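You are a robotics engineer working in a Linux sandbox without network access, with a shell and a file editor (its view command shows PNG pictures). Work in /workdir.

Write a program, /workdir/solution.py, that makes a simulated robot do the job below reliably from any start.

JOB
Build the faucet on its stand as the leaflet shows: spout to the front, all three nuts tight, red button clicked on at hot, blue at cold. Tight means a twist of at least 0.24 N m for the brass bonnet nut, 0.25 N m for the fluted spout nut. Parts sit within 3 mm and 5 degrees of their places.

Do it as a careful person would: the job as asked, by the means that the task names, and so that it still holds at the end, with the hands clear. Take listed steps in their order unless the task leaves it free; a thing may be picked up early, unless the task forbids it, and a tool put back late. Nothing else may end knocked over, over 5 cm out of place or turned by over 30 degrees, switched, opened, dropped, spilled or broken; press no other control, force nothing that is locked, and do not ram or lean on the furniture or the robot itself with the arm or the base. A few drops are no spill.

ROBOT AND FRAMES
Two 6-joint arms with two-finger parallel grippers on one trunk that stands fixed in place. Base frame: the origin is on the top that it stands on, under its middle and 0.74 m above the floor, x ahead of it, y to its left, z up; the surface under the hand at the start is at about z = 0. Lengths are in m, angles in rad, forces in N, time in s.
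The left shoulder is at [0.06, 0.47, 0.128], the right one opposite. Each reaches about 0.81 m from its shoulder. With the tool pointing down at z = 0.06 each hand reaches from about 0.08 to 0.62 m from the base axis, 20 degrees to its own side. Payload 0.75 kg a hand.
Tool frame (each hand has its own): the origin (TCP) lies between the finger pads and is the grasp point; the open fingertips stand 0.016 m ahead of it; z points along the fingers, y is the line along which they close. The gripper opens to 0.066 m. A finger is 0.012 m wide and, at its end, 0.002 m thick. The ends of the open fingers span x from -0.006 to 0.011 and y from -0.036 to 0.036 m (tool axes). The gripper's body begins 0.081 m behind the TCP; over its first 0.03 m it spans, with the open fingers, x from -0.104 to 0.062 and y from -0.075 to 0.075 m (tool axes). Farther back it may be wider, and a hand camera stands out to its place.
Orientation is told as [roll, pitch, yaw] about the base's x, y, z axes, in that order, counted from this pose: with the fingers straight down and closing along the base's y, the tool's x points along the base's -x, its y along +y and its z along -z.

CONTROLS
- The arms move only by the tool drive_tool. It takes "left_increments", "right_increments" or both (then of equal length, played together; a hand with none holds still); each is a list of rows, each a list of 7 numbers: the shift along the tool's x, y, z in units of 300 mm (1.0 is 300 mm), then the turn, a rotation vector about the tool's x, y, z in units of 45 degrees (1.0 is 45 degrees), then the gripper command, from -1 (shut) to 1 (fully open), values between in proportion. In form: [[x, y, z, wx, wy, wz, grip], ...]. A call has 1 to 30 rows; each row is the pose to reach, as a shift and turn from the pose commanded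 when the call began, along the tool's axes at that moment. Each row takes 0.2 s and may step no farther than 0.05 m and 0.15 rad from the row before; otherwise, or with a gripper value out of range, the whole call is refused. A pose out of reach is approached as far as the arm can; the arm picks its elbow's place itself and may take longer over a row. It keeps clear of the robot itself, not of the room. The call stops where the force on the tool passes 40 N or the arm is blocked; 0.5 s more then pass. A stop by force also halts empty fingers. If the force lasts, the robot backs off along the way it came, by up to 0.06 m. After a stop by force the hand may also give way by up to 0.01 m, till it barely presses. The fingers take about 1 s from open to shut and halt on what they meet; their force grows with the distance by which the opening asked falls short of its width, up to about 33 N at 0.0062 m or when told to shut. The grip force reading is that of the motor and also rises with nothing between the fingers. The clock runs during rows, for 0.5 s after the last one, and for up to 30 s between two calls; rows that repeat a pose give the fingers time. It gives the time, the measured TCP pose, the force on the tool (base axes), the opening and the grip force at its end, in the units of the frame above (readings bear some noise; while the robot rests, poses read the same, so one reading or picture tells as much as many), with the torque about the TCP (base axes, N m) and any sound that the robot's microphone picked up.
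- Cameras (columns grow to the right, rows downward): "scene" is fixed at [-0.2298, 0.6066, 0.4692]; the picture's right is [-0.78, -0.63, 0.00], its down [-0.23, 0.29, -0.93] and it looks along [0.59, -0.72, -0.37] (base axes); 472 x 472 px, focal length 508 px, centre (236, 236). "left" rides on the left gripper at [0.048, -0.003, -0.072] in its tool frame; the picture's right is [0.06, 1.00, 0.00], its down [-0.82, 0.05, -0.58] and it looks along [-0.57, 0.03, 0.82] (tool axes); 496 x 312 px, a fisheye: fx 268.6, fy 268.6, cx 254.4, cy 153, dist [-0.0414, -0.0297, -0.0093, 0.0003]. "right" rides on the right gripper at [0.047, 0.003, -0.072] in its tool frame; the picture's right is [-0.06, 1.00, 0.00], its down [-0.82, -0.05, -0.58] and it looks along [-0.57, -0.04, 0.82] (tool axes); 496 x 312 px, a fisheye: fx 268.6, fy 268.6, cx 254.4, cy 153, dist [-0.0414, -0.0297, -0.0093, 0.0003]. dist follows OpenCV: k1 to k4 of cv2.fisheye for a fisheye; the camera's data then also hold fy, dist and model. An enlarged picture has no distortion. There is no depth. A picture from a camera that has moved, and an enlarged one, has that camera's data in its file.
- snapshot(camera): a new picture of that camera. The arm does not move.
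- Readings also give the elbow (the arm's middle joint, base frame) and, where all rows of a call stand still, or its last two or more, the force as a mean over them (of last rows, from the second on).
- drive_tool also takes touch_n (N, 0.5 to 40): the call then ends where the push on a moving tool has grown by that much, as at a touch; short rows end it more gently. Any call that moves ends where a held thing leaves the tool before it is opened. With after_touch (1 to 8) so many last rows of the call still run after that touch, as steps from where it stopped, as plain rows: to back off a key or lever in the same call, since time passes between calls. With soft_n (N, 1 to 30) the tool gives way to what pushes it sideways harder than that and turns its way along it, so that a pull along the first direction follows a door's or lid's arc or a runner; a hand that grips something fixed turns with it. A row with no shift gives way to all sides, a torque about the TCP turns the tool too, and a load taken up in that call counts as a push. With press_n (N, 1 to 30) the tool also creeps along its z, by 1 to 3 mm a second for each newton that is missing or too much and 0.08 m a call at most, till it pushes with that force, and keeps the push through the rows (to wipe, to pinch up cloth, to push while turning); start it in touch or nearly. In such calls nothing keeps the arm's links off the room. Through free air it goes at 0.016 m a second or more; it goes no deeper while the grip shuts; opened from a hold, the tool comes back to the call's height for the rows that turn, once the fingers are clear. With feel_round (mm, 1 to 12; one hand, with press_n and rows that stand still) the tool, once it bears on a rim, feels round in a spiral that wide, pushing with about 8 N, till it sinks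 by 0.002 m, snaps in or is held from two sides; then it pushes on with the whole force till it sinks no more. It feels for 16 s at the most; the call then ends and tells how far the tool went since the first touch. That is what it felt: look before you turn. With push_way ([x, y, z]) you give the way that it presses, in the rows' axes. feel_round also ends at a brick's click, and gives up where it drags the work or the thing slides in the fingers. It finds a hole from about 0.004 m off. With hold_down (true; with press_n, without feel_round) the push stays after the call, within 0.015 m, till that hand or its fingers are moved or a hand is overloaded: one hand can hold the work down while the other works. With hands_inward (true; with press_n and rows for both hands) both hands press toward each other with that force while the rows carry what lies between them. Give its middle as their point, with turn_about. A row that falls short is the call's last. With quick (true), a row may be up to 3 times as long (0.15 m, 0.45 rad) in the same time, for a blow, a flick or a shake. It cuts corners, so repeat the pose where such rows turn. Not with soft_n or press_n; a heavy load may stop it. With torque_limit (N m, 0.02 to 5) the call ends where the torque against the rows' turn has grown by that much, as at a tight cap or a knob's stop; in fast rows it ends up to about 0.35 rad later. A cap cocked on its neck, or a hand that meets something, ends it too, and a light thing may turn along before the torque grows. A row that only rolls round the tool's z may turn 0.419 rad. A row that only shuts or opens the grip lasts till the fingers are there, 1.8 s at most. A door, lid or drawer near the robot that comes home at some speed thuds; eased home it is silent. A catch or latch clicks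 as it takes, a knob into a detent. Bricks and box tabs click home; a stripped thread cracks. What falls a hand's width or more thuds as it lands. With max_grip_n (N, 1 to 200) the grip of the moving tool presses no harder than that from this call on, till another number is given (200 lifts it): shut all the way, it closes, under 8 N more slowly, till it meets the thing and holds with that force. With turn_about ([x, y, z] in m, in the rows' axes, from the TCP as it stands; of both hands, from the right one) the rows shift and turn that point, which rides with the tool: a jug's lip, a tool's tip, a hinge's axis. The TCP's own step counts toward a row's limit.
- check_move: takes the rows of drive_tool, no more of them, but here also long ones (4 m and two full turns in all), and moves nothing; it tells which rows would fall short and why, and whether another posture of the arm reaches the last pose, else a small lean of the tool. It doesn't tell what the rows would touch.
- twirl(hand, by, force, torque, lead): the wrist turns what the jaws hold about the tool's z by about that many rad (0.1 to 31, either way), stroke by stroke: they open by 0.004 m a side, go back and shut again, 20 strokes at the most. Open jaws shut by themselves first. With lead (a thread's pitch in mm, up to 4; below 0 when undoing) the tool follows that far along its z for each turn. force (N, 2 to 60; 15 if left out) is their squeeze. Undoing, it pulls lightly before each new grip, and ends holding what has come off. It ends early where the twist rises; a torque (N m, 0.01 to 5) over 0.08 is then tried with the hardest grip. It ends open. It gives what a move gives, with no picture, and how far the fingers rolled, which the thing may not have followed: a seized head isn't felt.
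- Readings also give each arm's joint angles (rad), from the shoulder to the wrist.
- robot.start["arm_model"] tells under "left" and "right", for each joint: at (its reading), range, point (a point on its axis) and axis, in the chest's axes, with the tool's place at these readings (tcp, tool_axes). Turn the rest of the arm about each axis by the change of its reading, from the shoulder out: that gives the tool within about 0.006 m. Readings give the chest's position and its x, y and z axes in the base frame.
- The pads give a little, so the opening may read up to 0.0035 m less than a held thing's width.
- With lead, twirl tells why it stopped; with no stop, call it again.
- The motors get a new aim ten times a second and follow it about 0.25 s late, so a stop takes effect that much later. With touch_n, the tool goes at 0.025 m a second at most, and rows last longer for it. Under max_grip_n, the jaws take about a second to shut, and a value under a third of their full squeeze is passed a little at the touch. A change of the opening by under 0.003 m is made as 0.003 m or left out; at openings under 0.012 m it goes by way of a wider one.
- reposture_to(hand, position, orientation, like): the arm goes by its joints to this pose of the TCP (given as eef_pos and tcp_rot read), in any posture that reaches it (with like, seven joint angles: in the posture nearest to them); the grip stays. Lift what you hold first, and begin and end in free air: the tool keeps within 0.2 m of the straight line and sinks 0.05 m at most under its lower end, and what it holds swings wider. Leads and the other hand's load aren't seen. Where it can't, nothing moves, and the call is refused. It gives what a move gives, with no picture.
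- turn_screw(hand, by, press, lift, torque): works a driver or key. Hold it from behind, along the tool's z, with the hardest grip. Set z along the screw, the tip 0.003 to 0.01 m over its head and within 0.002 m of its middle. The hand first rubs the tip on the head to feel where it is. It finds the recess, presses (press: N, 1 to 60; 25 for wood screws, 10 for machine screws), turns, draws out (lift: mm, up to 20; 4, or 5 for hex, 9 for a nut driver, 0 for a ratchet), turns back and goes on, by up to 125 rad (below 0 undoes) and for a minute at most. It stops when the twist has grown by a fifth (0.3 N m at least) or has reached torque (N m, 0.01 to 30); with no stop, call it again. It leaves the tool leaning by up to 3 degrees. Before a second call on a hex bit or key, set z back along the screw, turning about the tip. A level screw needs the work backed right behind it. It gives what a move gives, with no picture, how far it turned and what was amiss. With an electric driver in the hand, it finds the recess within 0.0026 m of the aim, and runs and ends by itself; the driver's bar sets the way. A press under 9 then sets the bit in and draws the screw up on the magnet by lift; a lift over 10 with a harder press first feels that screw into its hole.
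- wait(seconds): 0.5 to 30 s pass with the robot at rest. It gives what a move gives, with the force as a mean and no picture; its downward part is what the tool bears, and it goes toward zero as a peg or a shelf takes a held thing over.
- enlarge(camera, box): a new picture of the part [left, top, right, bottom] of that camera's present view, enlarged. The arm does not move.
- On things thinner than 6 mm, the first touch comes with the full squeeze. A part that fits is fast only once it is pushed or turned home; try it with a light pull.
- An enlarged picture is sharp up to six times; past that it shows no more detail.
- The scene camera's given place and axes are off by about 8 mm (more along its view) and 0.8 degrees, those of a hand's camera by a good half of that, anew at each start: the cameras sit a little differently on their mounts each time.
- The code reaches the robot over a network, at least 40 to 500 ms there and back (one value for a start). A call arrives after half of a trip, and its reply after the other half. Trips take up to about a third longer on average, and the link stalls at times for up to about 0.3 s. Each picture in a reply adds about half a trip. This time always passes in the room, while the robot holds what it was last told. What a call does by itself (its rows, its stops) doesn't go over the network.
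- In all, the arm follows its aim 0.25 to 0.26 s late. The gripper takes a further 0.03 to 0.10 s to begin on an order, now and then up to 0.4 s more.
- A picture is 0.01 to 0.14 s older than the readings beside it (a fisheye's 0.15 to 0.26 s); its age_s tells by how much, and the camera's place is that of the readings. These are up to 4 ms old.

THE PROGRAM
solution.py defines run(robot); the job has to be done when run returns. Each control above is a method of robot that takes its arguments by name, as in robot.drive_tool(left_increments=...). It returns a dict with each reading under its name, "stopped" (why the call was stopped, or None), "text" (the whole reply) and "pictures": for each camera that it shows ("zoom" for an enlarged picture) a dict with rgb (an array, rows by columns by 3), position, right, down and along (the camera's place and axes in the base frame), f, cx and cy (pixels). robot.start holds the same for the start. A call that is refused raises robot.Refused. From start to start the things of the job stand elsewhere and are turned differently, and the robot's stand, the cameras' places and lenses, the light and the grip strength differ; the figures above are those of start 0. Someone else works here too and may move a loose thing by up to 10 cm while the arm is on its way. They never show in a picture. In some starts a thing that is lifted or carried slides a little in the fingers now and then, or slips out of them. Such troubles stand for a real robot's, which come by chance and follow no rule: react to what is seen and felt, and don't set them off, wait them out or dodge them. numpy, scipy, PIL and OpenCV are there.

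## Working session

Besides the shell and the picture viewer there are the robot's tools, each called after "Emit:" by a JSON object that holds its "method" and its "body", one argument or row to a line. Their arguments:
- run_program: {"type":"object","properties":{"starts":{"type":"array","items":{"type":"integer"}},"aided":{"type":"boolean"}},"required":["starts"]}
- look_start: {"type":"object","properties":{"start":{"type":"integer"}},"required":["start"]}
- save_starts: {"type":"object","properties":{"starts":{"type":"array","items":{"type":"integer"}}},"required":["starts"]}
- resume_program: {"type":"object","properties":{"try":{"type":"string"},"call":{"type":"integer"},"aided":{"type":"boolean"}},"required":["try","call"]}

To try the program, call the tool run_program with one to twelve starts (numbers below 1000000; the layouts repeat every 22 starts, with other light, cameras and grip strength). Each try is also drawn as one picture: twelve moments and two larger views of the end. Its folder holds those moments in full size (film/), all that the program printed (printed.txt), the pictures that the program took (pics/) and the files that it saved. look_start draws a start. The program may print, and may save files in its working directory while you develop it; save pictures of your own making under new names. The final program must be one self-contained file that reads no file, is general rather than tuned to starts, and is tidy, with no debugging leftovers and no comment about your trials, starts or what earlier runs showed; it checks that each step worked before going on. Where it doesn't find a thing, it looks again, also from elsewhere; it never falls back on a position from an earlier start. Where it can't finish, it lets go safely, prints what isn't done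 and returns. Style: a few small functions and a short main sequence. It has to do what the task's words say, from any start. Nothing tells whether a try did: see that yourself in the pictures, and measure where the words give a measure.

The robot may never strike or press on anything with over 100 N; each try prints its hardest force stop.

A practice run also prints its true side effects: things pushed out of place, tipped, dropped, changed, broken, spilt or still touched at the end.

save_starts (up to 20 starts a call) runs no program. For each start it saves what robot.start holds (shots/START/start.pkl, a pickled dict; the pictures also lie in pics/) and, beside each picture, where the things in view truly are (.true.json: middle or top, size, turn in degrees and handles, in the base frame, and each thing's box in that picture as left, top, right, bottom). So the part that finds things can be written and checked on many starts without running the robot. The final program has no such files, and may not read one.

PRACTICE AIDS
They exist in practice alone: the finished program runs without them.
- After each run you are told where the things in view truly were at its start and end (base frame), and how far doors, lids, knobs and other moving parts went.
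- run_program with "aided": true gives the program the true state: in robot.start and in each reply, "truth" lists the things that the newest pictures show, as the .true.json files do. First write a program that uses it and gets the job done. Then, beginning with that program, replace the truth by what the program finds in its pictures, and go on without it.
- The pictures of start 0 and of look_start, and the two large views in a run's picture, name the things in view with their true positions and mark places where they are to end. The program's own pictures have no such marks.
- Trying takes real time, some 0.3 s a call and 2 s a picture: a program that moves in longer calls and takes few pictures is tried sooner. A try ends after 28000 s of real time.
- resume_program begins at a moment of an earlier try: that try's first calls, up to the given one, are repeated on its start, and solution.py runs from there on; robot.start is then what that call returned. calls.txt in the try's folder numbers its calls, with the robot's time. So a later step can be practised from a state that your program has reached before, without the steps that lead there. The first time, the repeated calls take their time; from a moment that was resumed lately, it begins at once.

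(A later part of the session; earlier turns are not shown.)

```bash
cd /workdir; cat src/h_*.py; cat dev.py full.py
```

```text
# ---------------------------------------------------------------- the leaflet's steps

@dataclass(frozen=True)
class Step:
    """A part goes on the post at y. Heights are those of its foot (mm): it meets the post at rim, is carried down to stop
    or within slack of it, and pushed (N) to its seat, where it may click. A nut is then screwed down by its thread.
    A part that a nut will drag round is set ahead of its yaw."""
    kind: Kind
    y: float
    rim: float
    stop: float
    slack: float
    seat: float
    push: float = 4
    thread: float = 0
    clicks: bool = False
    yaws: tuple = tuple(range(0, 360, 15))
    ahead: float = 0

    def place(self, height, yaw=0):
        return upright(0, self.y, height * MM, yaw * DEGREE)


STEPS = (Step(deck_plate, MIDDLE, 118, 42.5, 8, 42.5, yaws=(0, 180)),
         *(Step(cartridge, y, 76, 58, 6, 52, push=32) for y in (COLD, HOT)),
         *(Step(gasket, y, 123.3, 86, 15, 78.6, push=32) for y in (HOT, COLD)),
         *(Step(bonnet_nut, y, 104, 70, 8, 70, thread=7) for y in (COLD, HOT)),
         Step(diverter, MIDDLE, 118.5, 97, 8, 92),
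         Step(seal_ring, MIDDLE, 119, 117.5, 4, 56),
         Step(spout, MIDDLE, 118.5, 60, 8, 60, yaws=(180,), ahead=8),
         Step(seal_ring, MIDDLE, 119, 117.5, 4, 102),
         Step(spout_nut, MIDDLE, 119, 112.3, 4, 112.3, thread=6.3),
         *(Step(dome, y, 89.5, 56, 8, 56) for y in (COLD, HOT)),
         *(Step(handle, y, 121.5, 94, 8, 94, push=12, yaws=(0, 90, 180, 270)) for y in (HOT, COLD)),
         Step(red_button, HOT, 122, 115.3, 3.5, 114, push=32, clicks=True),
         Step(blue_button, COLD, 122, 115.3, 3.5, 114, push=32, clicks=True))
MAY_TURN = {spout_nut: spout, handle: handle, blue_button: handle}


def headroom(bench, step):
    """How far above its stop a part has to come in over the post."""
    return bench.top(step.place(0)) + (9 - step.stop) * MM


def fetch(bench, step):
    """Takes up a part for the step, by way of a free place where it lies askew or where one grip or one hand will not do."""
    if not any(part.kind is step.kind for part in bench.loose):
        survey(bench, step.kind)
    kind, seat, relaid = step.kind, step.place(step.seat), False
    part = min((part for part in bench.loose if part.kind is kind), key=lambda part: np.linalg.norm(gap(part.place, seat)[:2]))
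    goals = [(0, step.place(step.stop, yaw + step.ahead)) for yaw in step.yaws]
    for attempt in range(8):
        askew, grip = not kind.droop and 0.05 < tilt(part.place) < 1, kind.grip
        if kind is seal_ring and (attempt > 2 or askew or part.place[2, 3] < BOARD_TOP + 4 * MM):
            grip = FREE_RING
        carry = None if askew else plan(bench, part, grip, goals, headroom(bench, step), np.inf if relaid else GRAZING)
        if carry and pick_up(bench, carry):
            return carry
        if not carry:
            relay = None if relaid and not askew else plan(bench, part, kind.carry or grip, free_places(bench, part, seat), 30 * MM)
            if not relay:
                raise Trouble(f'the {kind.name} cannot be reached')
            if pick_up(bench, relay):
                part, relaid = lay_down(bench, relay.hand, relay.goal), True
    raise Trouble(f'the {kind.name} does not come along')


def put_on(bench, carry, step):
    """Sets the held part on its post; returns it as it was let go."""
    hand, above, bench.near_post = carry.hand, headroom(bench, step), True
    bench.travel(hand, raised(carry.goal, above) @ invert(hand.load.place))
    hand.locate()
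    check_grip(hand, look=True)
    aim = carry.goal @ invert(hand.load.place)
    aim = nudged(aim, OFFSET)  #D
    hand.settle(raised(aim, above - 3 * MM), 0.6 * MM)
    lower(hand, find_way_on(hand, aim, (step.rim - step.stop) * MM), step.push, step.slack * MM)
    return let_go(hand)


def hangs_cocked(bench, step):
    """Whether a ring has caught on the top of its post; it then counts as loose."""
    ring = Part(seal_ring, step.place(112))
    hand, _ = come_over(bench, ring, seal_ring.grip)
    ring.place, clarity = sight(hand, ring, lattice(2 * MM, 0.5 * MM, BACK, LEFT), 0)
    if clarity > 0.8 and tilt(ring.place) > 20 * DEGREE:
        bench.loose.append(ring)
    return ring in bench.loose


def sits(bench, part, step, snaps):
    """Presses a part home; tells whether it is on its post at all. One that clicks is pressed until more than so many snaps were heard."""
    if step.kind is seal_ring and hangs_cocked(bench, step):
        return False
    for spin in (0, 90, 45, 135):
        clicked = step.clicks and bench.snaps > snaps
        proud = press_on(bench, part, 4 if clicked else step.push, step.thread * MM, spin) / MM
        if proud < -1.9 - step.thread:
            return False
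        if proud < 2 and (not step.clicks or bench.snaps > snaps or spin == 135):
            return True
    raise Trouble(f'the {part.kind.name} does not go home')


def mount(bench, part, step):
    """Fetches a part and brings it to its seat."""
    snaps = bench.snaps
    left = put_on(bench, fetch(bench, step), step).place
    part.place = step.place(step.seat, bearing(left[:, 0]) / DEGREE)
    if (step.stop > step.seat or abs(left[2, 3] - part.place[2, 3]) > 1.5 * MM) and not sits(bench, part, step, snaps):
        raise Trouble(f'the {part.kind.name} is not on its post')


def do_step(bench, step):
    """Fits one part; after a mishap it frees the hand, finds out where the part has got to, and goes on from there."""
    part, snaps, bench.near_post = Part(step.kind, step.place(step.seat, step.yaws[0])), bench.snaps, False
    for attempt in range(9):
        try:
            if attempt:
                bench.near_post &= free_hand(bench) is None
                bench.loose = [other for other in bench.loose if other.kind is not step.kind]
            afresh = not (bench.near_post and sits(bench, part, step, snaps))
            if afresh:
                mount(bench, part, step)
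            if step.thread:
                tighten(bench, part, (step.seat - step.thread) * MM, brisk=4 * afresh)
            bench.fitted.append(part)
            return
        except Trouble as trouble:
            print(f'{trouble}; trying again')
            log('  TROUBLE', trouble)  #D
    raise Trouble(f'the {step.kind.name} could not be fitted')


def set_straight(bench, part, step):
    """Turns a fitted part until it shows in line with the stand. A spout that is turned the way in which its nut comes undone
    is taken a little farther, and the nut is tightened again."""
    for _ in range(7):
        try:
            angle = skew(bench, part, step.yaws)
            if abs(angle) < min(2.8 * DEGREE, 3.5 * MM / part.kind.shape.size):
                return
            undoing = part.kind is spout and angle < 0
            swing(bench, part, undoing * 3 * DEGREE - angle)
            if undoing:
                tighten(bench, bench.fitted[-1], bench.fitted[-1].place[2, 3])
        except Trouble as trouble:
            print(f'{trouble}; trying again')
            log('  TROUBLE', trouble)  #D
            open_hand(bench.busy)
    raise Trouble(f'the {part.kind.name} cannot be set straight')


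def assemble(bench):
    find_stand(bench)
    calibrate(bench)
    for step in STEPS:
        checkpoint(bench, step)  #D
        do_step(bench, step)
        for part, earlier in zip(bench.fitted, STEPS):
            if part.kind is MAY_TURN.get(step.kind):
                set_straight(bench, part, earlier)


def run(robot):
    robot = Spy(robot)  #D
    bench = Bench(robot)
    try:
        assemble(bench)
        print('The faucet is built.')
    except (Trouble, robot.Refused) as trouble:
        print(f'Stopped: {trouble}. Not fitted:', ', '.join(step.kind.name for step in STEPS[len(bench.fitted):]) or 'nothing')
        with suppress(Trouble, robot.Refused):
            free_hand(bench)
    with suppress(Trouble, robot.Refused):
        bench.park()


# ---- development aids
import pickle, time, os, resource
np.set_printoptions(precision=2, suppress=True, linewidth=200)
_LOG = open('dev.log', 'w') if __name__ != 'lib' else None
def log(*a):
    print(*a, file=_LOG, flush=True)
_N = [0]
def keep(view, tag, **kw):
    _N[0] += 1
    name = 'k%03d_%s' % (_N[0], tag.replace(' ', ''))
    cv2.imwrite(name + '.png', view.rgb[..., ::-1].astype(np.uint8))
    pickle.dump(dict(f=view.f, centre=view.centre, camera=view.camera, clear=np.packbits(view.clear), **kw), open(name + '.pkl', 'wb'))
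    return name
def mm(step):
    return np.r_[step[:3] * 1000, np.degrees(step[3:])].round(1)
def brief(p):
    return '(%.1f %.1f %.1f y%.0f t%.1f)' % (*p[:3, 3] * 1000, np.degrees(bearing(p[:, 0] if p[2, 2] > 0.5 else p[:, 2])), np.degrees(tilt(p)))
def brieft(p):
    return '(%.1f %.1f %.1f h%.0f l%.0f)' % (*p[:3, 3] * 1000, np.degrees(bearing(-p[:, 0])), 180 - np.degrees(tilt(p)))

class Spy:
    """Counts calls, logs texts."""
    def __init__(self, robot, n=0):
        self._r, self.n, self.start, self.Refused, self.truth, self.x0 = robot, n, robot.start, robot.Refused, robot.start.get('truth'), None
    def __getattr__(self, name):
        f = getattr(self._r, name)
        def call(**kw):
            r = f(**kw); self.n += 1
            if r.get('truth'): self.truth = r['truth']
            extra = [l for l in r['text'].split('\n') if not l.startswith(('time', 'left_', 'right_', 'chest', 'truth', 'stops so far', 'left joints allow', 'right joints allow')) and name != 'enlarge']
            if extra: log('   #%d %s:' % (self.n, name), ' | '.join(extra)[:400])
            return r
        return call
def draw(view, shape, place):
    cam = invert(place) @ view.camera
    px = view.pixels(shape.outline(cam[:3, 3])[0], cam)
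    im = np.ascontiguousarray(view.rgb.astype(np.uint8)[..., ::-1])
    for p in px[view.shows(px)]: cv2.circle(im, tuple(int(t) for t in np.round(p * 8)), 8, (0, 255, 0), -1, cv2.LINE_AA, 3)
    return im
def keep_fit(view, tag, shape, place, **kw):
    name = keep(view, tag, place=place, **kw); cv2.imwrite('o' + name[1:] + '.jpg', draw(view, shape, place)[::-1, ::-1]); return name[:4]

_NAMES = {'deck plate': 'plate', 'seal ring': 'seal ring', 'red button': 'red', 'blue button': 'blue', 'spout': 'swing', 'spout nut': 'spout nut', 'bonnet nut': 'bonnet'}
def truth(robot, tag, place):
    """The true pose of the nearest such thing, relative to place."""
    if not getattr(robot, 'truth', None): return ''
    name = tag.split(' ', 1)[1]
    things = robot.truth['things'] if isinstance(robot.truth, dict) else robot.truth
    for t in things:
        if 'plate' in t['name'] and robot.x0 is None: robot.x0 = 0.289 if t['centre'][0] < 0.46 else 0.389
    if robot.x0 is None: return ''
    c = [t for t in things if _NAMES.get(name, name) in t['name']]
    if not c: return 'TRUE none'
    k = next(k for k in KINDS if k.name == name)
    mid = placed(place, (k.shape.cloud.min(0) + k.shape.cloud.max(0)) / 2)
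    t = min(c, key=lambda t: np.linalg.norm(np.array(t['centre']) - [robot.x0, -0.08, 0] - mid))
    return 'TRUE d%s z%.0f y%.0f t%.0f' % (((np.array(t['centre']) - [robot.x0, -0.08, 0] - mid) * 1000).round(1), t['foot_top_z'][0] * 1000, t['yaw'] + 90, t['tilt'])

def checkpoint(bench, step):
    i = next(i for i, s in enumerate(STEPS) if s is step); robot = bench.hands[0].robot
    log('== STEP %d %s y=%.0f call %d t=%.0f %s cpu %.0f rss %.0f' % (i, step.kind.name, step.y * 1000, robot.n, max(h.reply['time'] for h in bench.hands), time.strftime('%H:%M:%S'), time.process_time(), resource.getrusage(0).ru_maxrss / 1024))
    parts = lambda ps: [(p.kind.name, p.place) for p in ps]
    hands = [{k: ({a: b for a, b in v.items() if a != 'pictures'} if k == 'reply' else v) for k, v in h.__dict__.items() if k not in ('robot', 'chain', 'grip')} for h in bench.hands]
    pickle.dump(dict(hands=hands, chains=[h.chain.__dict__ for h in bench.hands], loose=parts(bench.loose), fitted=parts(bench.fitted), clutter=bench.clutter.astype(np.float16), busy=bench.busy and bench.busy.side, n=robot.n, x0=robot.x0), open('cp%02d.pkl' % i, 'wb'))

def restore(robot, path):
    d = pickle.load(open(path, 'rb')); robot = Spy(robot, d['n']); robot.x0 = d['x0']
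    bench = Bench.__new__(Bench); hands = []
    for hd, cd in zip(d['hands'], d['chains']):
        h = Hand.__new__(Hand); h.__dict__.update(hd); h.grip = None; h.robot = robot; h.chain = Chain.__new__(Chain); h.chain.__dict__.update(cd); hands.append(h)
    kinds = {k.name: k for k in KINDS}
    bench.hands, bench.clutter = tuple(hands), d['clutter'].astype(float)
    bench.loose, bench.fitted = ([Part(kinds[n], p) for n, p in d[key]] for key in ('loose', 'fitted'))
    bench.busy = next((h for h in hands if h.side == d['busy']), None)
    return bench

_TRACE = open('trace.log', 'w') if __name__ != 'lib' else None
_RAW = open('raw.pkl', 'wb') if __name__ != 'lib' else None
def trace_call(h, batch):
    t = h.tool
    print('#%d %s rows %d' % (h.robot.n, h.side[0], len(batch)), brieft(t), 'F', h.force.round(0), 'w %.1f/%.1f' % (h.width / MM, h.opening / MM), 'lag', ((batch[-1] - h.angles) * 1000).round(0), 'bias', (h.bias * 1000).round(0), 'dq', ((h.angles - getattr(h, '_q', h.angles)) * 1000).round(0), file=_TRACE, flush=True)
    pickle.dump(dict(n=h.robot.n, side=h.side, before=getattr(h, '_q', h.angles), order0=h.order, batch=np.array(batch), angles=h.angles, force=h.force, bias=h.bias, load=h.load and h.load.kind.name, stopped=h.reply['stopped']), _RAW); _RAW.flush()
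    h._q = h.angles

def resume(path, first, last):
    def run(robot):
        bench = restore(robot, '/workdir/runs/%s/cp%02d.pkl' % (path, first))
        for step in STEPS[first:last + 1]:
            checkpoint(bench, step); do_step(bench, step)
            for part, earlier in zip(bench.fitted, STEPS):
                if part.kind is MAY_TURN.get(step.kind): set_straight(bench, part, earlier)
        bench.park()
    return run

# surveys of parallel tries take turns, to keep within this machine's memory
import fcntl, ctypes
_init, _clutter = Survey.__init__, Survey.clutter
def _locked_init(self, views):
    self._lock = open('/tmp/survey%d.lock' % (os.getpid() % 2), 'w'); fcntl.flock(self._lock, fcntl.LOCK_EX); _init(self, views)
def _locked_clutter(self):
    out = _clutter(self)
    for v in self.views: v.grains.clear()
    self.tones = None; ctypes.CDLL('libc.so.6').malloc_trim(0); self._lock.close()
    return out
Survey.__init__, Survey.clutter = _locked_init, _locked_clutter

OFFSET, PEEK = np.zeros(6), False
def true_of(robot, name, near):
    things = robot.truth['things'] if isinstance(robot.truth, dict) else robot.truth
    c = [t for t in things if name in t['name']]
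    if not c: return None
    t = min(c, key=lambda t: np.linalg.norm(np.array(t['centre']) - [robot.x0, -0.08, 0] - near))
    return ((np.array(t['centre']) - [robot.x0, -0.08, 0] - near * [1, 1, 0]) * 1000).round(1), 'yaw', t['yaw'], 'tilt', t['tilt']
def peek(hand, part):
    if not PEEK or not hand.robot.truth or part.kind is not seal_ring: return
    at = part.place[:3, 3] * [1, 1, 0] + 0.115 * UP
    log('   peek', keep(hand.close_up(at + RING.cloud, 8 * MM), 'peek')[:4], true_of(hand.robot, 'ring', at), brieft(hand.tool))

# dev: the real program, but it gives up early when a step takes too many calls
import traceback
STEP_CALLS, ALL_CALLS = 420, 2000
_checkpoint, _mark = checkpoint, [0]
def checkpoint(bench, step):
    _mark[0] = bench.hands[0].robot.n; _checkpoint(bench, step)
_trace_call = trace_call
def trace_call(h, batch):
    _trace_call(h, batch)
    if h.robot.n - _mark[0] > STEP_CALLS or h.robot.n > ALL_CALLS: raise SystemError('too many calls')
_run = run
def run(robot):
    try:
        _run(robot)
    except Exception as e:
        log('  CRASH', traceback.format_exc()[-1500:]); print('CRASH', repr(e))
    log('== END', time.strftime('%H:%M:%S'))
```

```bash
cd /workdir; cat t27.py; echo ------; cat t25.py; echo -----; cat t20.py; echo -----; cat t12.py; echo ----; cat t14.py; echo ----; cat ed.py st lg tr mo; nproc; free -g
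```

```text
# cocked rings: fits from the ways in which one can hang
import sys,glob,re,pickle,time; from lib import *
from t20 import load
def refit(v,p,dev,far):
    step,_,share=fit(v,RING.outline,lambda more: invert(nudged(p,more))@v.camera,spread(dev),farthest=far); return nudged(p,step),share
ims=[];n=0
WAYS=[upright(0,0,0,a)@pose([x*MM,0,114.5*MM],turn(t*DEGREE*LEFT))@upright(0,0,0,-a) for a in np.arange(0,6.28,np.pi/8) for x,t in ((0.2,23),(1.6,37))]
for d in sorted(glob.glob('runs/06[01]_start*')+glob.glob('runs/05[4-9]_start*')):
    for l in open(d+'/dev.log'):
        m=re.search(r'pre seal ring (k\d+) \((\S+) (\S+) (11\d.\d) .*TRUE d\[([^\]]*)\] z(\d+) y\S+ t(\d+)',l)
        if not m: continue
        cocked=int(m[7])>8
        n+=not cocked
        if not cocked and n%3: continue
        v,dd=load(glob.glob(d+'/'+m[1]+'*.pkl')[0]); dt=np.array(m[5].split(),float); t0=time.time()
        fits=[refit(v,p,[1*MM,1*MM,.6*MM,.08,.08,1e-4],15) for p in WAYS]
        q,sh=max(fits,key=lambda f:f[1])
        mid=lambda p:placed(p,2*MM*UP)/MM
        tr=mid(dd['place'])+dt
        print(d[5:],m[1],'t',m[7],'| sh %.2f t%.0f'%(sh,np.degrees(tilt(q))),(mid(q)-tr).round(1),np.sort([f[1] for f in fits])[::-1][:4],'%.1fs'%(time.time()-t0))
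        if cocked and (sh<0.65): ims.append(cv2.resize(draw(v,RING,q)[::-1,::-1],(400,400)))
ims+=[ims[0]*0]*8
cv2.imwrite('v/a.png',np.vstack([np.hstack(ims[k:k+4]) for k in (0,4)]))
------
import sys,glob,re,pickle; from lib import *
from t20 import load
rows=[]
for d in sorted(glob.glob('runs/06[01]_start*')+glob.glob('runs/059_start*')):
    L=open(d+'/dev.log').read().split('\n'); posts=[]; held=[]
    for l in L:
        m=re.search(r'pre seal ring (k\d+) \((\S+) (\S+) 112.0 .*TRUE d\[([^\]]*)\] z(\d+) y\S+ t(\d+)',l)
        if m and int(m[6])<4: posts.append(np.array([m[2],m[3]],float)+np.array(m[4].split(),float)[:2])
        m=re.search(r'held seal ring (k\d+) \((\S+) (\S+) (\S+) .*TRUE d\[([^\]]*)\] z\S+ y\S+ t(\d+)',l)
        if m and 130<float(m[4])<145 and abs(float(m[2]))<6: held.append(m)
    if not posts: continue
    post=np.mean(posts,0)
    for m in held:
        dt=np.array(m[5].split(),float); v,dd=load(glob.glob(d+'/'+m[1]+'*.pkl')[0]); p0=dd['place']
        way=unit((p0[:3,3]-v.eye)[:2]); R=np.array([way,[-way[1],way[0]]])
        p,c=match(v,RING,dd['guess'],lattice(3*MM,.5*MM,BACK,LEFT),np.zeros((1,3)))
        px=v.f*0.5*MM/np.linalg.norm(p[:3,3]-v.eye)
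        step,_,share=fit(v,RING.outline,lambda more: invert(nudged(p,more))@v.camera,spread([2*MM]*3,.05,.05,1e-4),farthest=2*px+1); q=nudged(p,step)
        e=[R@(dt[:2]-mm(gap(p0,x))[:2]-post) for x in (p0,p,q)]
        rows.append(np.r_[e[0],e[1],e[2]]); print(d[9:],m[1],*[x.round(1) for x in e],'c %.2f sh %.2f'%(c,share),mm(step)[2:5],'t',m[6])
R=np.array(rows); print(R.mean(0),R.std(0))
-----
# where the post shows in the picture of the held ring
import sys,glob,re,pickle; from lib import *
import lib; lib.log=lambda *a:None
def load(f):
    d=pickle.load(open(f,'rb')); rgb=cv2.imread(f[:-4]+'.png')[...,::-1]
    v=View(dict(rgb=rgb,f=d['f'],cx=d['centre'][0]+.5,cy=d['centre'][1]+.5),d['camera']); v.clear=np.unpackbits(d['clear'])[:rgb.shape[0]*rgb.shape[1]].reshape(rgb.shape[:2]); return v,d
TOP=Shape(Solid((0,60),(13,60),(13,73.7),(12,76.7),(7.4,76.7),(7.4,60),smooth=[2],plain=[1,5]))
def mask(v,place):
    for a in range(24):
        pts=np.array([[r*np.cos(t),r*np.sin(t),z] for t in np.array([a,a+1])*np.pi/12 for r in (12.8,20.3) for z in (-.3,4.3)])*MM
        cv2.fillConvexPoly(v.clear,cv2.convexHull(v.pixels(placed(place,pts)).round().astype(np.int32)),0)
ims=[];rows=[]
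if __name__=='__main__':
  for d in sorted(glob.glob('runs/06[01]_start*')+glob.glob('runs/059_start*')):
    L=open(d+'/dev.log').read().split('\n')
    for i,l in enumerate(L):
        m=re.search(r'held seal ring (k\d+) \((\S+) (\S+) (\S+) .*TRUE d\[([^\]]*)\]',l)
        if not m or not 130<float(m[4])<145 or abs(float(m[2]))>6: continue
        dt=np.array(m[5].split(),float)
        post=None
        for l2 in L[i+1:i+9]:
            m2=re.search(r'pre seal ring (k\d+) \((\S+) (\S+) (\S+) .*TRUE d\[([^\]]*)\] z(\d+) y\S+ t(\d+)',l2)
            if m2:
                if int(m2[7])<4: post=np.array([m2[2],m2[3]],float)+np.array(m2[5].split(),float)[:2]
                v2,_=load(glob.glob(d+'/'+m2[1]+'*.pkl')[0]); p2,c2=match(v2,TOP,upright(0,0,STAND_TOP),lattice(3*MM,.5*MM,BACK,LEFT),np.zeros((1,3)))
                break
        else: continue
        v,dd=load(glob.glob(d+'/'+m[1]+'*.pkl')[0]); mask(v,dd['place'])
        p,c=match(v,TOP,upright(0,0,STAND_TOP),lattice(3*MM,.5*MM,BACK,LEFT),np.zeros((1,3)))
        need=None if post is None else post-dt[:2]
        print(d[5:],m[1],'seen',(p[:2,3]/MM).round(1),'c %.2f'%c,'need',need,'dz',dt[2],'| free',(p2[:2,3]/MM).round(1),'%.2f'%c2)
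        if need is not None: rows.append(np.r_[p[:2,3]/MM,need,dt[2]])
        ims.append(cv2.resize(draw(v,TOP,p)[::-1,::-1],(400,400)))
  R=np.array(rows); print('need',R[:,2:4].mean(0),R[:,2:4].std(0),'resid',(R[:,2:4]-R[:,:2]).mean(0),(R[:,2:4]-R[:,:2]).std(0))
  cv2.imwrite('v/a.png',np.vstack([np.hstack(ims[k:k+4]) for k in (0,4,8)]))
-----
import sys, glob, pickle, time, lib
from lib import *
from t10 import load
def sight_off(f):
    v = load(f); d = pickle.load(open(f[:-4] + '.pkl', 'rb')); place = d.get('guess', d['place'])
    held = 'held' in f
    shifts = lattice(3 * MM, 0.5 * MM, BACK, LEFT) if held else lattice(6 * MM, 0.5 * MM, BACK, LEFT)
    turns = np.zeros((1, 3))
    t = time.time()
    found, c = match(v, RING, place, shifts, turns)
    o, c2 = match(v, RING, upright(*place[:3, 3], bearing(place[:, 0])), lattice(10 * MM, MM, BACK, LEFT), TILTS)
    s = ''
    if held:
        o3, c3 = match(v, RING, place, SLIDES, turns); s = 'slid %.2f %s' % (c3, mm(gap(found, o3))[:3])
    print(f[5:].split('/')[0][-7:], os.path.basename(f)[:9], 'c %.2f' % c, brief(found), 'tilt %.2f' % c2, mm(gap(found, o)), s, '%.1fs' % (time.time() - t))
for r in sys.argv[1:]:
    for f in sorted(glob.glob('runs/' + r + '/k*sealring.png')):
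        sight_off(f)
----
import sys, glob, lib
from lib import *
from t10 import load
lib.log = lambda *a: None
for r in sys.argv[1:]:
    run = glob.glob('runs/' + r)[0]
    S = Survey([load(f) for f in sorted(glob.glob(run + '/k*_wide.png'))[:14]])
    free = (LEAFLET == 0) & (swollen(relief(POSTS), 2 * MM) == 0)
    for k in KINDS:
        for p in S.find(k, k.rests, k.count, free):
            if k in (handle, diverter, spout) or tilt(p.place) > 0.01: print(r, k.name, brief(p.place))
    S.clutter()
----
import re
def sub(path, old, new):
    path = 'src/' + next(f for f in __import__('os').listdir('src') if f[0] == path) if len(path) == 1 else path
    s = open(path).read()
    assert s.count(old) == 1, (path, old, s.count(old))
    open(path, 'w').write(s.replace(old, new))
def fun(path, name, new):
    """Replaces a whole function or method."""
    path = 'src/' + next(f for f in __import__('os').listdir('src') if f[0] == path)
    s = open(path).read()
    m = list(re.finditer(r'^( *)def %s\(' % name, s, re.M)); assert len(m) == 1, (name, len(m)); m = m[0]
    e = re.compile(r'\n+(?= {0,%d}\S)' % len(m[1])).search(s, m.end())
    open(path, 'w').write(s[:m.start()] + new.strip('\n') + (s[e.start():] if e else '\n'))
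#!/bin/bash
# st RUN STEP [lines] [width]: the log of one step
d=$(ls -d /workdir/runs/${1}* | tail -1)
awk -v s="$2" '/^== STEP/{on=($3==s)} /^== END/{on=0} on' $d/dev.log | sed 's/  */ /g; s/\[ /[/g; s/ (the readings are from after the stop)//; s/; the commanded pose is now the measured one//' | grep -vE '^ (found|tips|locate)' | head -${3:-40} | cut -c1-${4:-200}
#!/bin/bash
d=$(ls -d /workdir/runs/${1:-*}* | tail -1); echo $d; sed 's/  */ /g; s/\[ /[/g' $d/dev.log | cut -c1-${2:-220}
#!/bin/bash
# tr RUN from to
d=$(ls -d /workdir/runs/$1* | tail -1); awk -v a=$2 -v b=$3 '{n=substr($1,2)+0; if(n>=a&&n<=b)print}' $d/trace.log | sed 's/\. / /g; s/\.\]/]/g; s/  */ /g; s/\[ /[/g'
#!/usr/bin/env python3
# mo cols size  RUNPREFIX:kNNN ...  -> v/a.png (raw picture beside overlay when suffix +)
import sys,glob,os
from PIL import Image, ImageDraw
cols,size=int(sys.argv[1]),int(sys.argv[2]); ims=[]
for a in sys.argv[3:]:
    r,k=a.split(':'); d=sorted(glob.glob('/workdir/runs/'+r+'*'))[-1]
    for kk in k.split(','):
        f=glob.glob(d+'/k'+kk.rstrip('+r')+'_*.png')[0]; o=d+'/o'+os.path.basename(f)[1:-4]+'.jpg'
        l=[Image.open(f).rotate(180)] if kk[-1] in '+r' or not os.path.exists(o) else []
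        if os.path.exists(o) and kk[-1]!='r': l.append(Image.open(o))
        for m in l:
            s=size/max(m.size); m=m.convert('RGB').resize((int(m.width*s),int(m.height*s)),Image.LANCZOS); ImageDraw.Draw(m).text((3,3),r[-2:]+' '+os.path.basename(f)[:-4],fill=(255,255,0)); ims.append(m)
w=max(m.width for m in ims); h=max(m.height for m in ims); cols=min(cols,len(ims))
W=Image.new('RGB',(w*cols,h*((len(ims)+cols-1)//cols)))
for i,m in enumerate(ims): W.paste(m,(w*(i%cols),h*(i//cols)))
W.save('/workdir/v/a.png')
2
               total        used        free      shared  buff/cache   available
Mem:               3           0           3           0           0           3
Swap:              0           0           0
```

```bash
cd /workdir; for s in 75 76; do echo "=== $s"; ./st 061_start$s 8 70 190; done; echo; ./st 061_start76 10 60 190
```

```text
=== 75
== STEP 8 seal ring y=0 call 646 t=1018 17:57:25 cpu 32 rss 402
 plan seal ring right 5.9 (150.2 -246.0 33.9 h-0 l8) -> (0.1 0.1 131.4 h45 l8)
 pre seal ring k031 (152.4 -245.6 20.0 y-0 t0.0) moved [2.4 0.4 0. -0. ] c 0.34 TRUE d[-2.4 0.6 -0. ] z20 y0 t0 slide [0.1 -0.3]
 settle 0.4/0.5
 settle 0.7/0.4 0.8/-1.7 0.5/0.9 0.9/1.1 1.0/-0.7 0.1/-0.1
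 reach [0. 0.1 -0.1 0.1 0. 0.2] [-14.4 -4.7 -0.3]
 shut [0.2 -0.6 0. ] w 38.9 f 0.8
 up 24 -1.9/-7~0.4 0.1/-7~0.8 2.1/-6~0.6 [0.4 -0.5]
 held seal ring k032 (153.3 -246.2 26.1 y-0 t0.0) moved [0.7 -0.1 -0. 0. ] c 0.28 TRUE d[-2.3 1.2 -1.1] z25 y0 t0 slide [0.1 -0.3]
 other? 0.23 -> 0.30 [0.6 0.1 -3.6 0. 0. -0. ]
 held seal ring k033 (152.4 -246.6 59.8 y-0 t0.1) moved [0.6 0.1 -3.6 -0. ] c 0.30 TRUE d[-3.4 0.6 0.2] z60 y0 t0 slide [0.1 -0.3]
 held seal ring k034 (-1.5 -0.2 137.7 y45 t0.2) moved [-0.1 -0. -0. 0. ] c 0.31 TRUE d[-1.5 -0.8 1.3] z138 y45 t1 slide [0.2 -0.3]
 settle 0.5/0.6
 sink 4 16.4/1~0.7 11.4/4~1.0 9.1/5~0.5 6.3/4~0.5 2.4/6~0.7 -2.7/6~0.0 [-0. 0.]
 settle 0.6/1.9 0.5/-3.4
 other? 0.06 -> 0.11 [-0.1 -0.3 0. 15.8 -6.2 0.2]
 pre seal ring k035 (0.7 -0.1 112.0 y0 t0.0) moved [0.7 -0.1 -0. 0. ] c 0.06 TRUE d[-0.8 1.1 -56. ] z56 y45 t0 slide [0.3 0.2]
 settle 1.2/1.0 0.2/-1.4
 sink 4 67.2/3 64.9/5 .. 2.5/5 0.8/14 0.8/14 0.7/20 [0.1 -0.2]
 proud 0.7
=== 76
== STEP 8 seal ring y=0 call 690 t=1170 17:57:36 cpu 49 rss 428
 plan seal ring right 10.3 (148.5 -244.8 34.5 h30 l17) -> (-0.8 -1.5 132.0 h60 l17)
 pre seal ring k046 (152.3 -244.8 20.0 y-0 t0.0) moved [2.3 -0.8 0. -0. ] c 0.33 TRUE d[-2.3 -0.2 -0. ] z20 y0 t0 slide [0.1 0.6]
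 settle 0.5/-0.0
 settle 1.5/-0.1 0.9/-0.9 0.4/1.2 0.8/0.9 1.2/-1.3 1.0/0.9 0.9/-1.0 1.1/0.1
 reach [-0.2 1.1 0.1 0.1 -0.1 0. ] [8.5 2.8 -3.6]
 shut [-0.3 0.6 0.5] w 39.1 f 0.1
 up 24 -0.9/-7~0.7 2.3/-7~0.4 [-0.1 0.4]
 held seal ring k047 (152.9 -244.2 26.3 y0 t0.2) moved [0.8 0.3 -0. 0. ] c 0.31 TRUE d[-2. -0.8 0.7] z27 y0 t0 slide [0.1 0.6]
 held seal ring k048 (152.8 -244.0 67.7 y0 t0.2) moved [0.1 0. -0. 0. ] c 0.31 TRUE d[-1.8 -1. 0.3] z68 y0 t0 slide [0.1 0.6]
 held seal ring k049 (0.8 -1.2 138.8 y30 t0.3) moved [-0.1 -0.1 -0. 0. ] c 0.30 TRUE d[-0.8 -0.8 0.2] z138 y30 t1 slide [0.1 0.4]
 settle 0.5/-1.1
 sink 4 13.7/4~0.4 11.7/5~0.5 10.8/4~0.4 3.3/1~1.5 -0.9/6~0.5 -4.2/6~0.5 [-0.4 -0.2]
 settle 0.9/1.3 0.4/0.3
 other? 0.25 -> 0.32 [0. -0.8 0. 24.8 -15.9 -1.1]
 pre seal ring k050 (0.0 -0.8 112.0 y-5 t29.5) moved [0. -0.8 0. -1.1] c 0.32 TRUE d[-1.5 -1.3 2.3] z97 y37 t40 slide [0. 0.7]
 TROUBLE the seal ring is not on its post
 settle 0.4/-0.1
 other? 0.25 -> 0.33 [-0.3 -1. 0. 26.1 -13.3 -1.6]
 pre seal ring k051 (-0.3 -1.0 112.0 y-5 t29.3) moved [-0.3 -1. 0. -1.6] c 0.33 TRUE d[-1.2 -1.2 2.3] z97 y37 t40 slide [-0. 0.7]
 plan seal ring right 7.7 (-1.7 -4.1 125.4 h58 l21) -> (-135.0 3.6 13.3 h90 l8)
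 pre seal ring k052 (-0.2 -0.8 112.0 y-5 t29.3) moved [0.1 0.2 0. -0. ] c 0.28 TRUE d[-1.3 -1.3 2.2] z97 y37 t40 slide [-0. 0.6]
 settle 0.4/0.6
 settle 0.9/0.3 0.7/0.5 1.0/0.0 1.5/0.0 0.3/1.3 0.4/0.2
 reach [0.3 0.3 0.2 0.2 -0.1 -0. ] [-3.9 -6.9 -0.5]
 shut [0.1 0.6 0.1] w 38.4 f 8.7
 up 24 -0.9/-7~0.6 2.5/-6~0.7 [-0.7 -0.2]
 other? 0.21 -> 0.25 [0.5 1.1 0. 11.7 -0.2 -5.6]
 held seal ring k053 (-0.5 -1.2 118.5 y-5 t28.9) moved [0.8 0.3 0. -0. ] c 0.21 TRUE d[-2.1 -0.9 2.8] z104 y37 t39 slide [-0. 0.6]
 #760 drive_tool: stopped in row 11 (right hand): the held thing left the tool
 TROUBLE the right hand was stopped: stopped in row 11 (right hand): the held thing left the tool
 #761 drive_tool: stopped in row 3 (right hand): the held thing left the tool
 restate [1.4 -0.6 0.5 -0.3 -0.6 0. ] [2.9 2.8 -0.5] True
 settle 1.0/-0.1 0.2/-0.4
 other? 0.27 -> 0.33 [0.6 -0.9 0. 15.4 -16.9 -0.8]
 pre seal ring k054 (-0.2 -1.1 112.0 y-0 t0.0) moved [-0.2 -1.1 0. -0. ] c 0.27 TRUE d[-1.8 -1.9 2. ] z97 y45 t40 slide [0. 0.8]
 settle 0.3/0.8 0.4/0.0
 sink 4 65.6/4 62.3/6 59.9/5 57.7/5 56.3/8 55.5/16 [-0.7 1.3]
 proud 55.5
 settle 0.4/-0.8
 sink 4 67.8/4 64.7/4 62.7/5 61.3/7 56.6/7 55.0/15 54.9/16 [1.4 0.2]
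 proud 54.9
 settle 0.7/-0.6
 sink 4 67.5/4 64.9/5 63.5/10 63.4/11 [0.5 0.6]
 proud 63.4
 settle 0.4/-0.1
 sink 4 69.7/4 66.0/1 .. 53.4/4 51.1/10 50.8/14 50.7/14 [-0.4 0.9]
 proud 50.7
 TROUBLE the seal ring does not go home
 settle 0.6/0.2
 other? 0.11 -> 0.27 [0.3 -2.2 0. 31.5 -11.6 0.9]
 pre seal ring k055 (0.3 -2.2 112.0 y-2 t33.5) moved [0.3 -2.2 0. 0.9] c 0.27 TRUE d[-0.9 1.2 2.3] z100 y44 t32 slide [0. -0.2]
 plan seal ring right 8.4 (-1.4 -7.6 123.9 h59 l34) -> (-135.0 1.9 13.0 h90 l0)
 pre seal ring k056 (1.4 0.5 112.0 y-2 t33.5) moved [1.2 2.7 0. -0. ] c 0.29 TRUE d[-2.1 -1.4 2.3] z100 y44 t32 slide [0.1 -0. ]
 settle 0.4/0.4
 settle 0.2/0.3
 reach [0.2 -0. 0.3 0.1 -0.1 0.1] [0.5 1.2 4. ]
 shut [-1. 0.6 -0.4] w 38.2 f 3.5
 up 24 1.4/-5~0.4 6.7/-6~0.6 [-0.6 -0.1]
 other? 0.24 -> 0.26 [0.6 2.2 0. 1.6 1.7 -3. ]
 held seal ring k057 (3.0 1.5 122.8 y-3 t33.9) moved [2.1 1.2 0. 0. ] c 0.24 TRUE d[-3.6 -2.4 3.5] z113 y45 t30 slide [0.1 -0. ]
 #852 drive_tool: stopped in row 5 (right hand): the held thing left the tool
 TROUBLE the right hand was stopped: stopped in row 5 (right hand): the held thing left the tool
 #853 drive_tool: stopped in row 3 (right hand): the held thing left the tool
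 restate [-0.2 0. 0.3 0. 0. 0. ] [-1.9 -2.8 -4.9] True
 settle 0.3/-0.2
 other? 0.11 -> 0.26 [2.2 1.5 0. -9. 30.8 -0.3]
 pre seal ring k058 (0.2 0.6 112.0 y0 t0.0) moved [0.2 0.6 -0. 0. ] c 0.11 TRUE d[0.7 0.4 2. ] z101 y39 t32 slide [0.1 0.6]
 settle 0.9/-0.6 0.2/-0.3
 sink 4 67.5/4 64.7/5 63.6/9 63.1/18 [-0.3 1.1]
```

```bash
cd /workdir; ./st 061_start75 10 60 190; cat runs/061_start75/printed.txt | head -20; grep -c . runs/061_start75/dev.log
```

```text
== STEP 10 seal ring y=0 call 777 t=1208 18:02:21 cpu 40 rss 402
 plan seal ring right 3.0 (150.9 -315.5 33.5 h30 l4) -> (0.7 0.7 131.0 h45 l4)
 pre seal ring k039 (152.1 -315.0 20.0 y-0 t0.0) moved [2.1 1. 0. -0. ] c 0.31 TRUE d[-2.1 -0. -0. ] z20 y0 t0 slide [0.2 -0.5]
 settle 0.2/0.7
 settle 0.8/0.3 0.5/-1.0
 reach [0.1 0.5 -1. -0.1 -0.1 0.2] [-14.6 -2.7 -0.1]
 shut [0.2 0.9 -1.1] w 39.1 f 0.0
 up 24 -2.7/-7~1.1 6.4/-6~2.1 [1.9 0.8]
 held seal ring k040 (154.1 -314.1 30.3 y-0 t0.7) moved [0.5 0.3 0. -0. ] c 0.29 TRUE d[-2.1 0.1 0.7] z30 y0 t1 slide [0.2 -0.5]
 held seal ring k041 (152.7 -314.8 68.1 y-0 t0.6) moved [0. -0. 0. -0.] c 0.31 TRUE d[-1.7 -0.2 -0.1] z68 y0 t1 slide [0.2 -0.5]
 held seal ring k042 (0.4 -0.9 138.3 y15 t0.3) moved [0.1 -0.1 0. -0. ] c 0.30 TRUE d[-1.4 -0.1 0.7] z139 y15 t0 slide [0.2 -0.3]
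 settle 0.4/-0.7
 sink 4 12.0/4~0.8 7.2/5~0.9 4.1/3~0.8 2.0/4~0.5 0.6/5~0.1 -4.9/3~0.9 [-0.6 -0.6]
 settle 0.7/-3.9
 other? 0.28 -> 0.36 [1. 1.1 0. 24. -14.6 0.3]
 pre seal ring k043 (1.0 1.1 112.0 y-3 t28.1) moved [1. 1.1 0. 0.3] c 0.36 TRUE d[-2.5 -0.3 2.2] z104 y14 t24 slide [0.2 -0.1]
 TROUBLE the seal ring is not on its post
 settle 1.0/0.4 0.5/-1.7
 other? 0.24 -> 0.33 [1.2 1.2 -0. 20.4 -16.9 0.6]
 pre seal ring k044 (1.2 1.2 112.0 y-2 t26.5) moved [1.2 1.2 -0. 0.6] c 0.33 TRUE d[-2.6 -0.5 2.2] z104 y14 t24 slide [0.2 0.1]
 plan seal ring right 8.5 (-1.1 -0.6 125.5 h61 l19) -> (-133.2 93.1 13.3 h60 l8)
 pre seal ring k045 (1.6 2.0 112.0 y-2 t26.5) moved [0.4 0.8 0. 0. ] c 0.34 TRUE d[-3.1 -1.3 2.2] z104 y14 t24 slide [0.2 -0. ]
 settle 0.2/1.4 0.6/0.4
 settle 0.5/0.5
 reach [0.2 0.4 0.5 -0.2 0.2 -0.2] [1.2 1.3 5.7]
 shut [-0.1 0.5 0.1] w 37.8 f 2.8
 up 24 -2.9/-3~0.8 3.6/-8~1.1 [0. 1.1]
 held seal ring k046 (2.0 2.7 119.6 y-3 t27.4) moved [0.4 -0.2 0. 0. ] c 0.27 TRUE d[-3.4 -2. 2.6] z110 y16 t27 slide [0.2 -0. ]
 #837 drive_tool: stopped in row 12 (right hand): the held thing left the tool
 TROUBLE the right hand was stopped: stopped in row 12 (right hand): the held thing left the tool
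 restate [0.8 -0. 0.4 0.1 -0.1 -0. ] [2.2 4. 2.3] True
 settle 1.5/-1.3 0.9/0.2 0.7/-1.4
 other? 0.23 -> 0.31 [0.6 0.7 -0. 27.2 -12.4 0.6]
 pre seal ring k047 (0.6 0.7 112.0 y-2 t29.9) moved [0.6 0.7 -0. 0.6] c 0.31 TRUE d[-1.2 -0.8 2.3] z101 y18 t30 slide [0.3 0.1]
 plan seal ring right 9.2 (-0.9 -3.3 124.8 h60 l26) -> (-135.0 92.7 13.2 h90 l4)
 pre seal ring k048 (1.9 2.4 112.0 y-2 t29.9) moved [1.3 1.7 0. 0. ] c 0.26 TRUE d[-2.5 -2.5 2.3] z101 y18 t30 slide [0.2 0.1]
 settle 0.9/1.6 0.4/-0.9
 settle 0.5/1.1 1.3/-0.8 1.5/0.3 0.7/1.3 0.6/-1.4 0.5/-0.3 0.7/0.5 0.4/0.2
 reach [-0.4 -0.1 0.2 0.1 0.1 0.1] [3. 3.2 0. ]
 shut [-0.3 -0.1 0.4] w 37.4 f 7.9
 up 24 -1.5/-6~0.3 0.9/-8~0.4 3.6/-7~0.4 [-0.4 -0.2]
 other? 0.18 -> 0.27 [0.1 -0. 0. 18.3 -5.7 -0.5]
 held seal ring k049 (1.7 2.4 119.6 y-8 t48.8) moved [0.1 -0. 0. -0.5] c 0.27 TRUE d[-2.2 -3. 3.1] z109 y18 t30 slide [0.2 0.1]
 plan seal ring right 8.8 (1.1 -2.1 124.7 h38 l26) -> (-135.0 92.7 13.2 h90 l4)
 pre seal ring k050 (1.7 2.0 112.0 y7 t29.9) moved [-0.2 -0.4 -0. 0. ] c 0.28 TRUE d[-2.3 -3.1 2.3] z102 y18 t31 slide [0.1 0. ]
 settle 0.7/-0.0
 settle 1.0/0.4 0.3/-1.1
 reach [-0.2 -0.3 -1.1 -0.4 -0. 0.3] [-6.1 -5.5 0.2]
 shut [0.8 -1. -0.6] w 38.6 f 6.0
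 up 24 -3.4/-6~1.1 3.7/-8~0.7 [0.7 -0.1]
 other? 0.22 -> 0.26 [-1.1 -1.3 -0. 6.1 13.6 -1.6]
 held seal ring k051 (0.2 2.7 119.5 y6 t30.6) moved [-2.4 0.7 -0. 0. ] c 0.22 TRUE d[-0.8 -2.8 1.8] z109 y21 t31 slide [0.1 0. ]
 #890 drive_tool: stopped in row 12 (right hand): the held thing left the tool
 TROUBLE the right hand was stopped: stopped in row 12 (right hand): the held thing left the tool
 restate [0. 0.2 0.7 0.2 -0.1 -0.1] [3.2 3.2 2. ] True
 settle 0.8/-0.9 1.1/-1.1 0.3/-0.1
 other? 0.15 -> 0.32 [-1.1 1.1 0. -19. -32.2 1.9]
 pre seal ring k052 (-1.1 1.1 112.0 y8 t37.4) moved [-1.1 1.1 0. 1.9] c 0.32 TRUE d[-0.9 0.3 2.4] z98 y21 t38 slide [0.2 -0.2]
 plan seal ring left 16.1 (-6.6 4.3 123.5 h-28 l37) -> (-133.1 90.0 13.0 h-0 l0)
 pre seal ring k053 (3.8 -1.8 112.0 y8 t37.4) moved [4.9 -2.9 0. -0. ] c 0.26 TRUE d[-5.8 3.2 2.4] z98 y21 t38 slide [-0.2 -0.1]
the seal ring is not on its post; trying again
the right hand was stopped: stopped in row 12 (right hand): the held thing left the tool; the commanded pose is now the measured one; trying again
the right hand was stopped: stopped in row 12 (right hand): the held thing left the tool; the commanded pose is now the measured one; trying again
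the seal ring is not in the fingers; trying again
the right hand was stopped: stopped in row 5 (right hand): the held thing left the tool; the commanded pose is now the measured one; trying again
the spout nut is not where it was; trying again
the spout nut does not find its way on; trying again
the spout nut does not find its way on; trying again
the right hand was stopped: stopped in row 2 (right hand): the held thing left the tool; the commanded pose is now the measured one; trying again
no spout nut is to be seen; trying again
CRASH SystemError('too many calls')
510
```

```bash
cd /workdir; for d in runs/06[01]_start* runs/059_start*; do awk -v d=${d:5} '/^== STEP/{s=$3} /TROUBLE|CRASH|left the tool/{print d,s,$0}' $d/dev.log | cut -c1-150 | head -8; done
```

```text
060_start58 12   TROUBLE the dome is not where it was
060_start59 5   TROUBLE the bonnet nut is not where it was
060_start59 6    #516 drive_tool: stopped in row 7 (left hand): the held thing left the tool; the commanded pose is now the measured one
060_start59 6   TROUBLE the left hand was stopped: stopped in row 7 (left hand): the held thing left the tool; the commanded pose is now the measured 
060_start60 8    #705 drive_tool: stopped in row 2 (right hand): the held thing left the tool; the commanded pose is now the measured one
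060_start60 8   TROUBLE the right hand was stopped: stopped in row 2 (right hand): the held thing left the tool; the commanded pose is now the measure
060_start60 10   TROUBLE the seal ring is not in the fingers
060_start62 2   TROUBLE the cartridge is not in the fingers
060_start64 8   TROUBLE the seal ring is not in the fingers
060_start64 8    #773 drive_tool: stopped in row 7 (right hand): the held thing left the tool; the commanded pose is now the measured one
060_start64 8   TROUBLE the right hand was stopped: stopped in row 7 (right hand): the held thing left the tool; the commanded pose is now the measure
060_start65 5   TROUBLE the bonnet nut is not where it was
060_start65 5    #418 drive_tool: stopped in row 7 (right hand): the held thing left the tool; the commanded pose is now the measured one
060_start65 5   TROUBLE the right hand was stopped: stopped in row 7 (right hand): the held thing left the tool; the commanded pose is now the measure
060_start65 6   TROUBLE a nut jams
060_start65 6   TROUBLE the fingers missed the bonnet nut
060_start65 8   TROUBLE the seal ring is not in the fingers
060_start65 11    #1186 drive_tool: stopped in row 4 (right hand): the held thing left the tool; the commanded pose is now the measured one
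060_start67 7   TROUBLE the left hand was stopped: stopped in row 7 (left hand): the force on the tool passed its limit at 40 N (the readings are from
060_start67 10    #897 drive_tool: stopped in row 2 (right hand): the held thing left the tool; the commanded pose is now the measured one
060_start67 10   TROUBLE the right hand was stopped: stopped in row 2 (right hand): the held thing left the tool; the commanded pose is now the measur
060_start67 14   TROUBLE something keeps the fingers from the handle
060_start68 8    #717 drive_tool: stopped in row 1 (right hand): the held thing left the tool; the commanded pose is now the measured one
060_start68 8   TROUBLE the seal ring is not in the fingers
060_start68 8   TROUBLE the seal ring does not go home
060_start68 8   TROUBLE the seal ring does not go home
060_start68 10   TROUBLE the seal ring is not where it was
060_start68 14   TROUBLE something keeps the fingers from the handle
060_start69 7   TROUBLE the diverter is not where it was
060_start69 7   TROUBLE the diverter is not in the fingers
060_start69 7   TROUBLE the diverter is not in the fingers
060_start69 7   TROUBLE the diverter is not in the fingers
060_start69 7   TROUBLE the diverter is not in the fingers
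060_start69 7   TROUBLE the diverter is not in the fingers
060_start69 7   TROUBLE the diverter is not where it was
061_start70 6   TROUBLE the bonnet nut is not where it was
061_start72 10    #865 drive_tool: stopped in row 2 (right hand): the held thing left the tool; the commanded pose is now the measured one
061_start72 10   TROUBLE the right hand was stopped: stopped in row 2 (right hand): the held thing left the tool; the commanded pose is now the measur
061_start72 10   TROUBLE the seal ring is not in the fingers
061_start73 0   TROUBLE the deck plate is not where it was
061_start73 8    #807 drive_tool: stopped in row 3 (right hand): the held thing left the tool; the commanded pose is now the measured one
061_start73 8    #826 drive_tool: stopped in row 2 (right hand): the held thing left the tool; the commanded pose is now the measured one
061_start73 8   TROUBLE the right hand was stopped: stopped in row 2 (right hand): the held thing left the tool; the commanded pose is now the measure
061_start73 9   TROUBLE the spout does not find its way on
061_start73 10    #1237 drive_tool: stopped in row 2 (right hand): the held thing left the tool; the commanded pose is now the measured one
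061_start73 10   TROUBLE the right hand was stopped: stopped in row 2 (right hand): the held thing left the tool; the commanded pose is now the measur
061_start73 10    #1238 drive_tool: stopped in row 3 (right hand): the held thing left the tool; the commanded pose is now the measured one
061_start75 10   TROUBLE the seal ring is not on its post
061_start75 10    #837 drive_tool: stopped in row 12 (right hand): the held thing left the tool; the commanded pose is now the measured one
061_start75 10   TROUBLE the right hand was stopped: stopped in row 12 (right hand): the held thing left the tool; the commanded pose is now the measu
061_start75 10    #890 drive_tool: stopped in row 12 (right hand): the held thing left the tool; the commanded pose is now the measured one
061_start75 10   TROUBLE the right hand was stopped: stopped in row 12 (right hand): the held thing left the tool; the commanded pose is now the measu
061_start75 10   TROUBLE the seal ring is not in the fingers
061_start75 10    #1069 drive_tool: stopped in row 5 (right hand): the held thing left the tool; the commanded pose is now the measured one
061_start75 10   TROUBLE the right hand was stopped: stopped in row 5 (right hand): the held thing left the tool; the commanded pose is now the measur
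061_start76 6    #480 drive_tool: stopped in row 6 (left hand): the held thing left the tool; the commanded pose is now the measured one
061_start76 6   TROUBLE the left hand was stopped: stopped in row 6 (left hand): the held thing left the tool; the commanded pose is now the measured 
061_start76 8   TROUBLE the seal ring is not on its post
061_start76 8    #760 drive_tool: stopped in row 11 (right hand): the held thing left the tool; the commanded pose is now the measured one
061_start76 8   TROUBLE the right hand was stopped: stopped in row 11 (right hand): the held thing left the tool; the commanded pose is now the measur
061_start76 8    #761 drive_tool: stopped in row 3 (right hand): the held thing left the tool; the commanded pose is now the measured one
061_start76 8   TROUBLE the seal ring does not go home
061_start76 8    #852 drive_tool: stopped in row 5 (right hand): the held thing left the tool; the commanded pose is now the measured one
061_start77 3   TROUBLE the gasket does not find its way on
061_start77 3   TROUBLE the gasket is not where it was
061_start77 5    #574 drive_tool: stopped in row 15 (right hand): the held thing left the tool; the commanded pose is now the measured one
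061_start77 5   TROUBLE the right hand was stopped: stopped in row 15 (right hand): the held thing left the tool; the commanded pose is now the measur
061_start77 6   TROUBLE no bonnet nut is to be seen
061_start77 6   TROUBLE no bonnet nut is to be seen
061_start77 6   TROUBLE no bonnet nut is to be seen
061_start77 6   TROUBLE no bonnet nut is to be seen
061_start81 8    #701 drive_tool: stopped in row 2 (right hand): the held thing left the tool; the commanded pose is now the measured one
061_start81 8   TROUBLE the right hand was stopped: stopped in row 2 (right hand): the held thing left the tool; the commanded pose is now the measure
061_start81 8    #809 drive_tool: stopped in row 2 (right hand): the held thing left the tool; the commanded pose is now the measured one
061_start81 8   TROUBLE the right hand was stopped: stopped in row 2 (right hand): the held thing left the tool; the commanded pose is now the measure
061_start81 13    #1286 drive_tool: stopped in row 5 (left hand): the held thing left the tool; the commanded pose is now the measured one
061_start81 13   TROUBLE the left hand was stopped: stopped in row 5 (left hand): the held thing left the tool; the commanded pose is now the measured
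059_start56 8   TROUBLE the seal ring is not in the fingers
059_start56 8   TROUBLE something keeps the fingers from the seal ring
059_start57 9    #745 drive_tool: stopped in row 18 (right hand): the held thing left the tool; the commanded pose is now the measured one
059_start57 9   TROUBLE the right hand was stopped: stopped in row 18 (right hand): the held thing left the tool; the commanded pose is now the measur
059_start57 10   TROUBLE the seal ring is not in the fingers
059_start57 11   TROUBLE the spout nut is not in the fingers
059_start57 14    #1174 drive_tool: stopped in row 6 (left hand): the held thing left the tool; the commanded pose is now the measured one
059_start57 14   TROUBLE the left hand was stopped: stopped in row 6 (left hand): the held thing left the tool; the commanded pose is now the measured
```

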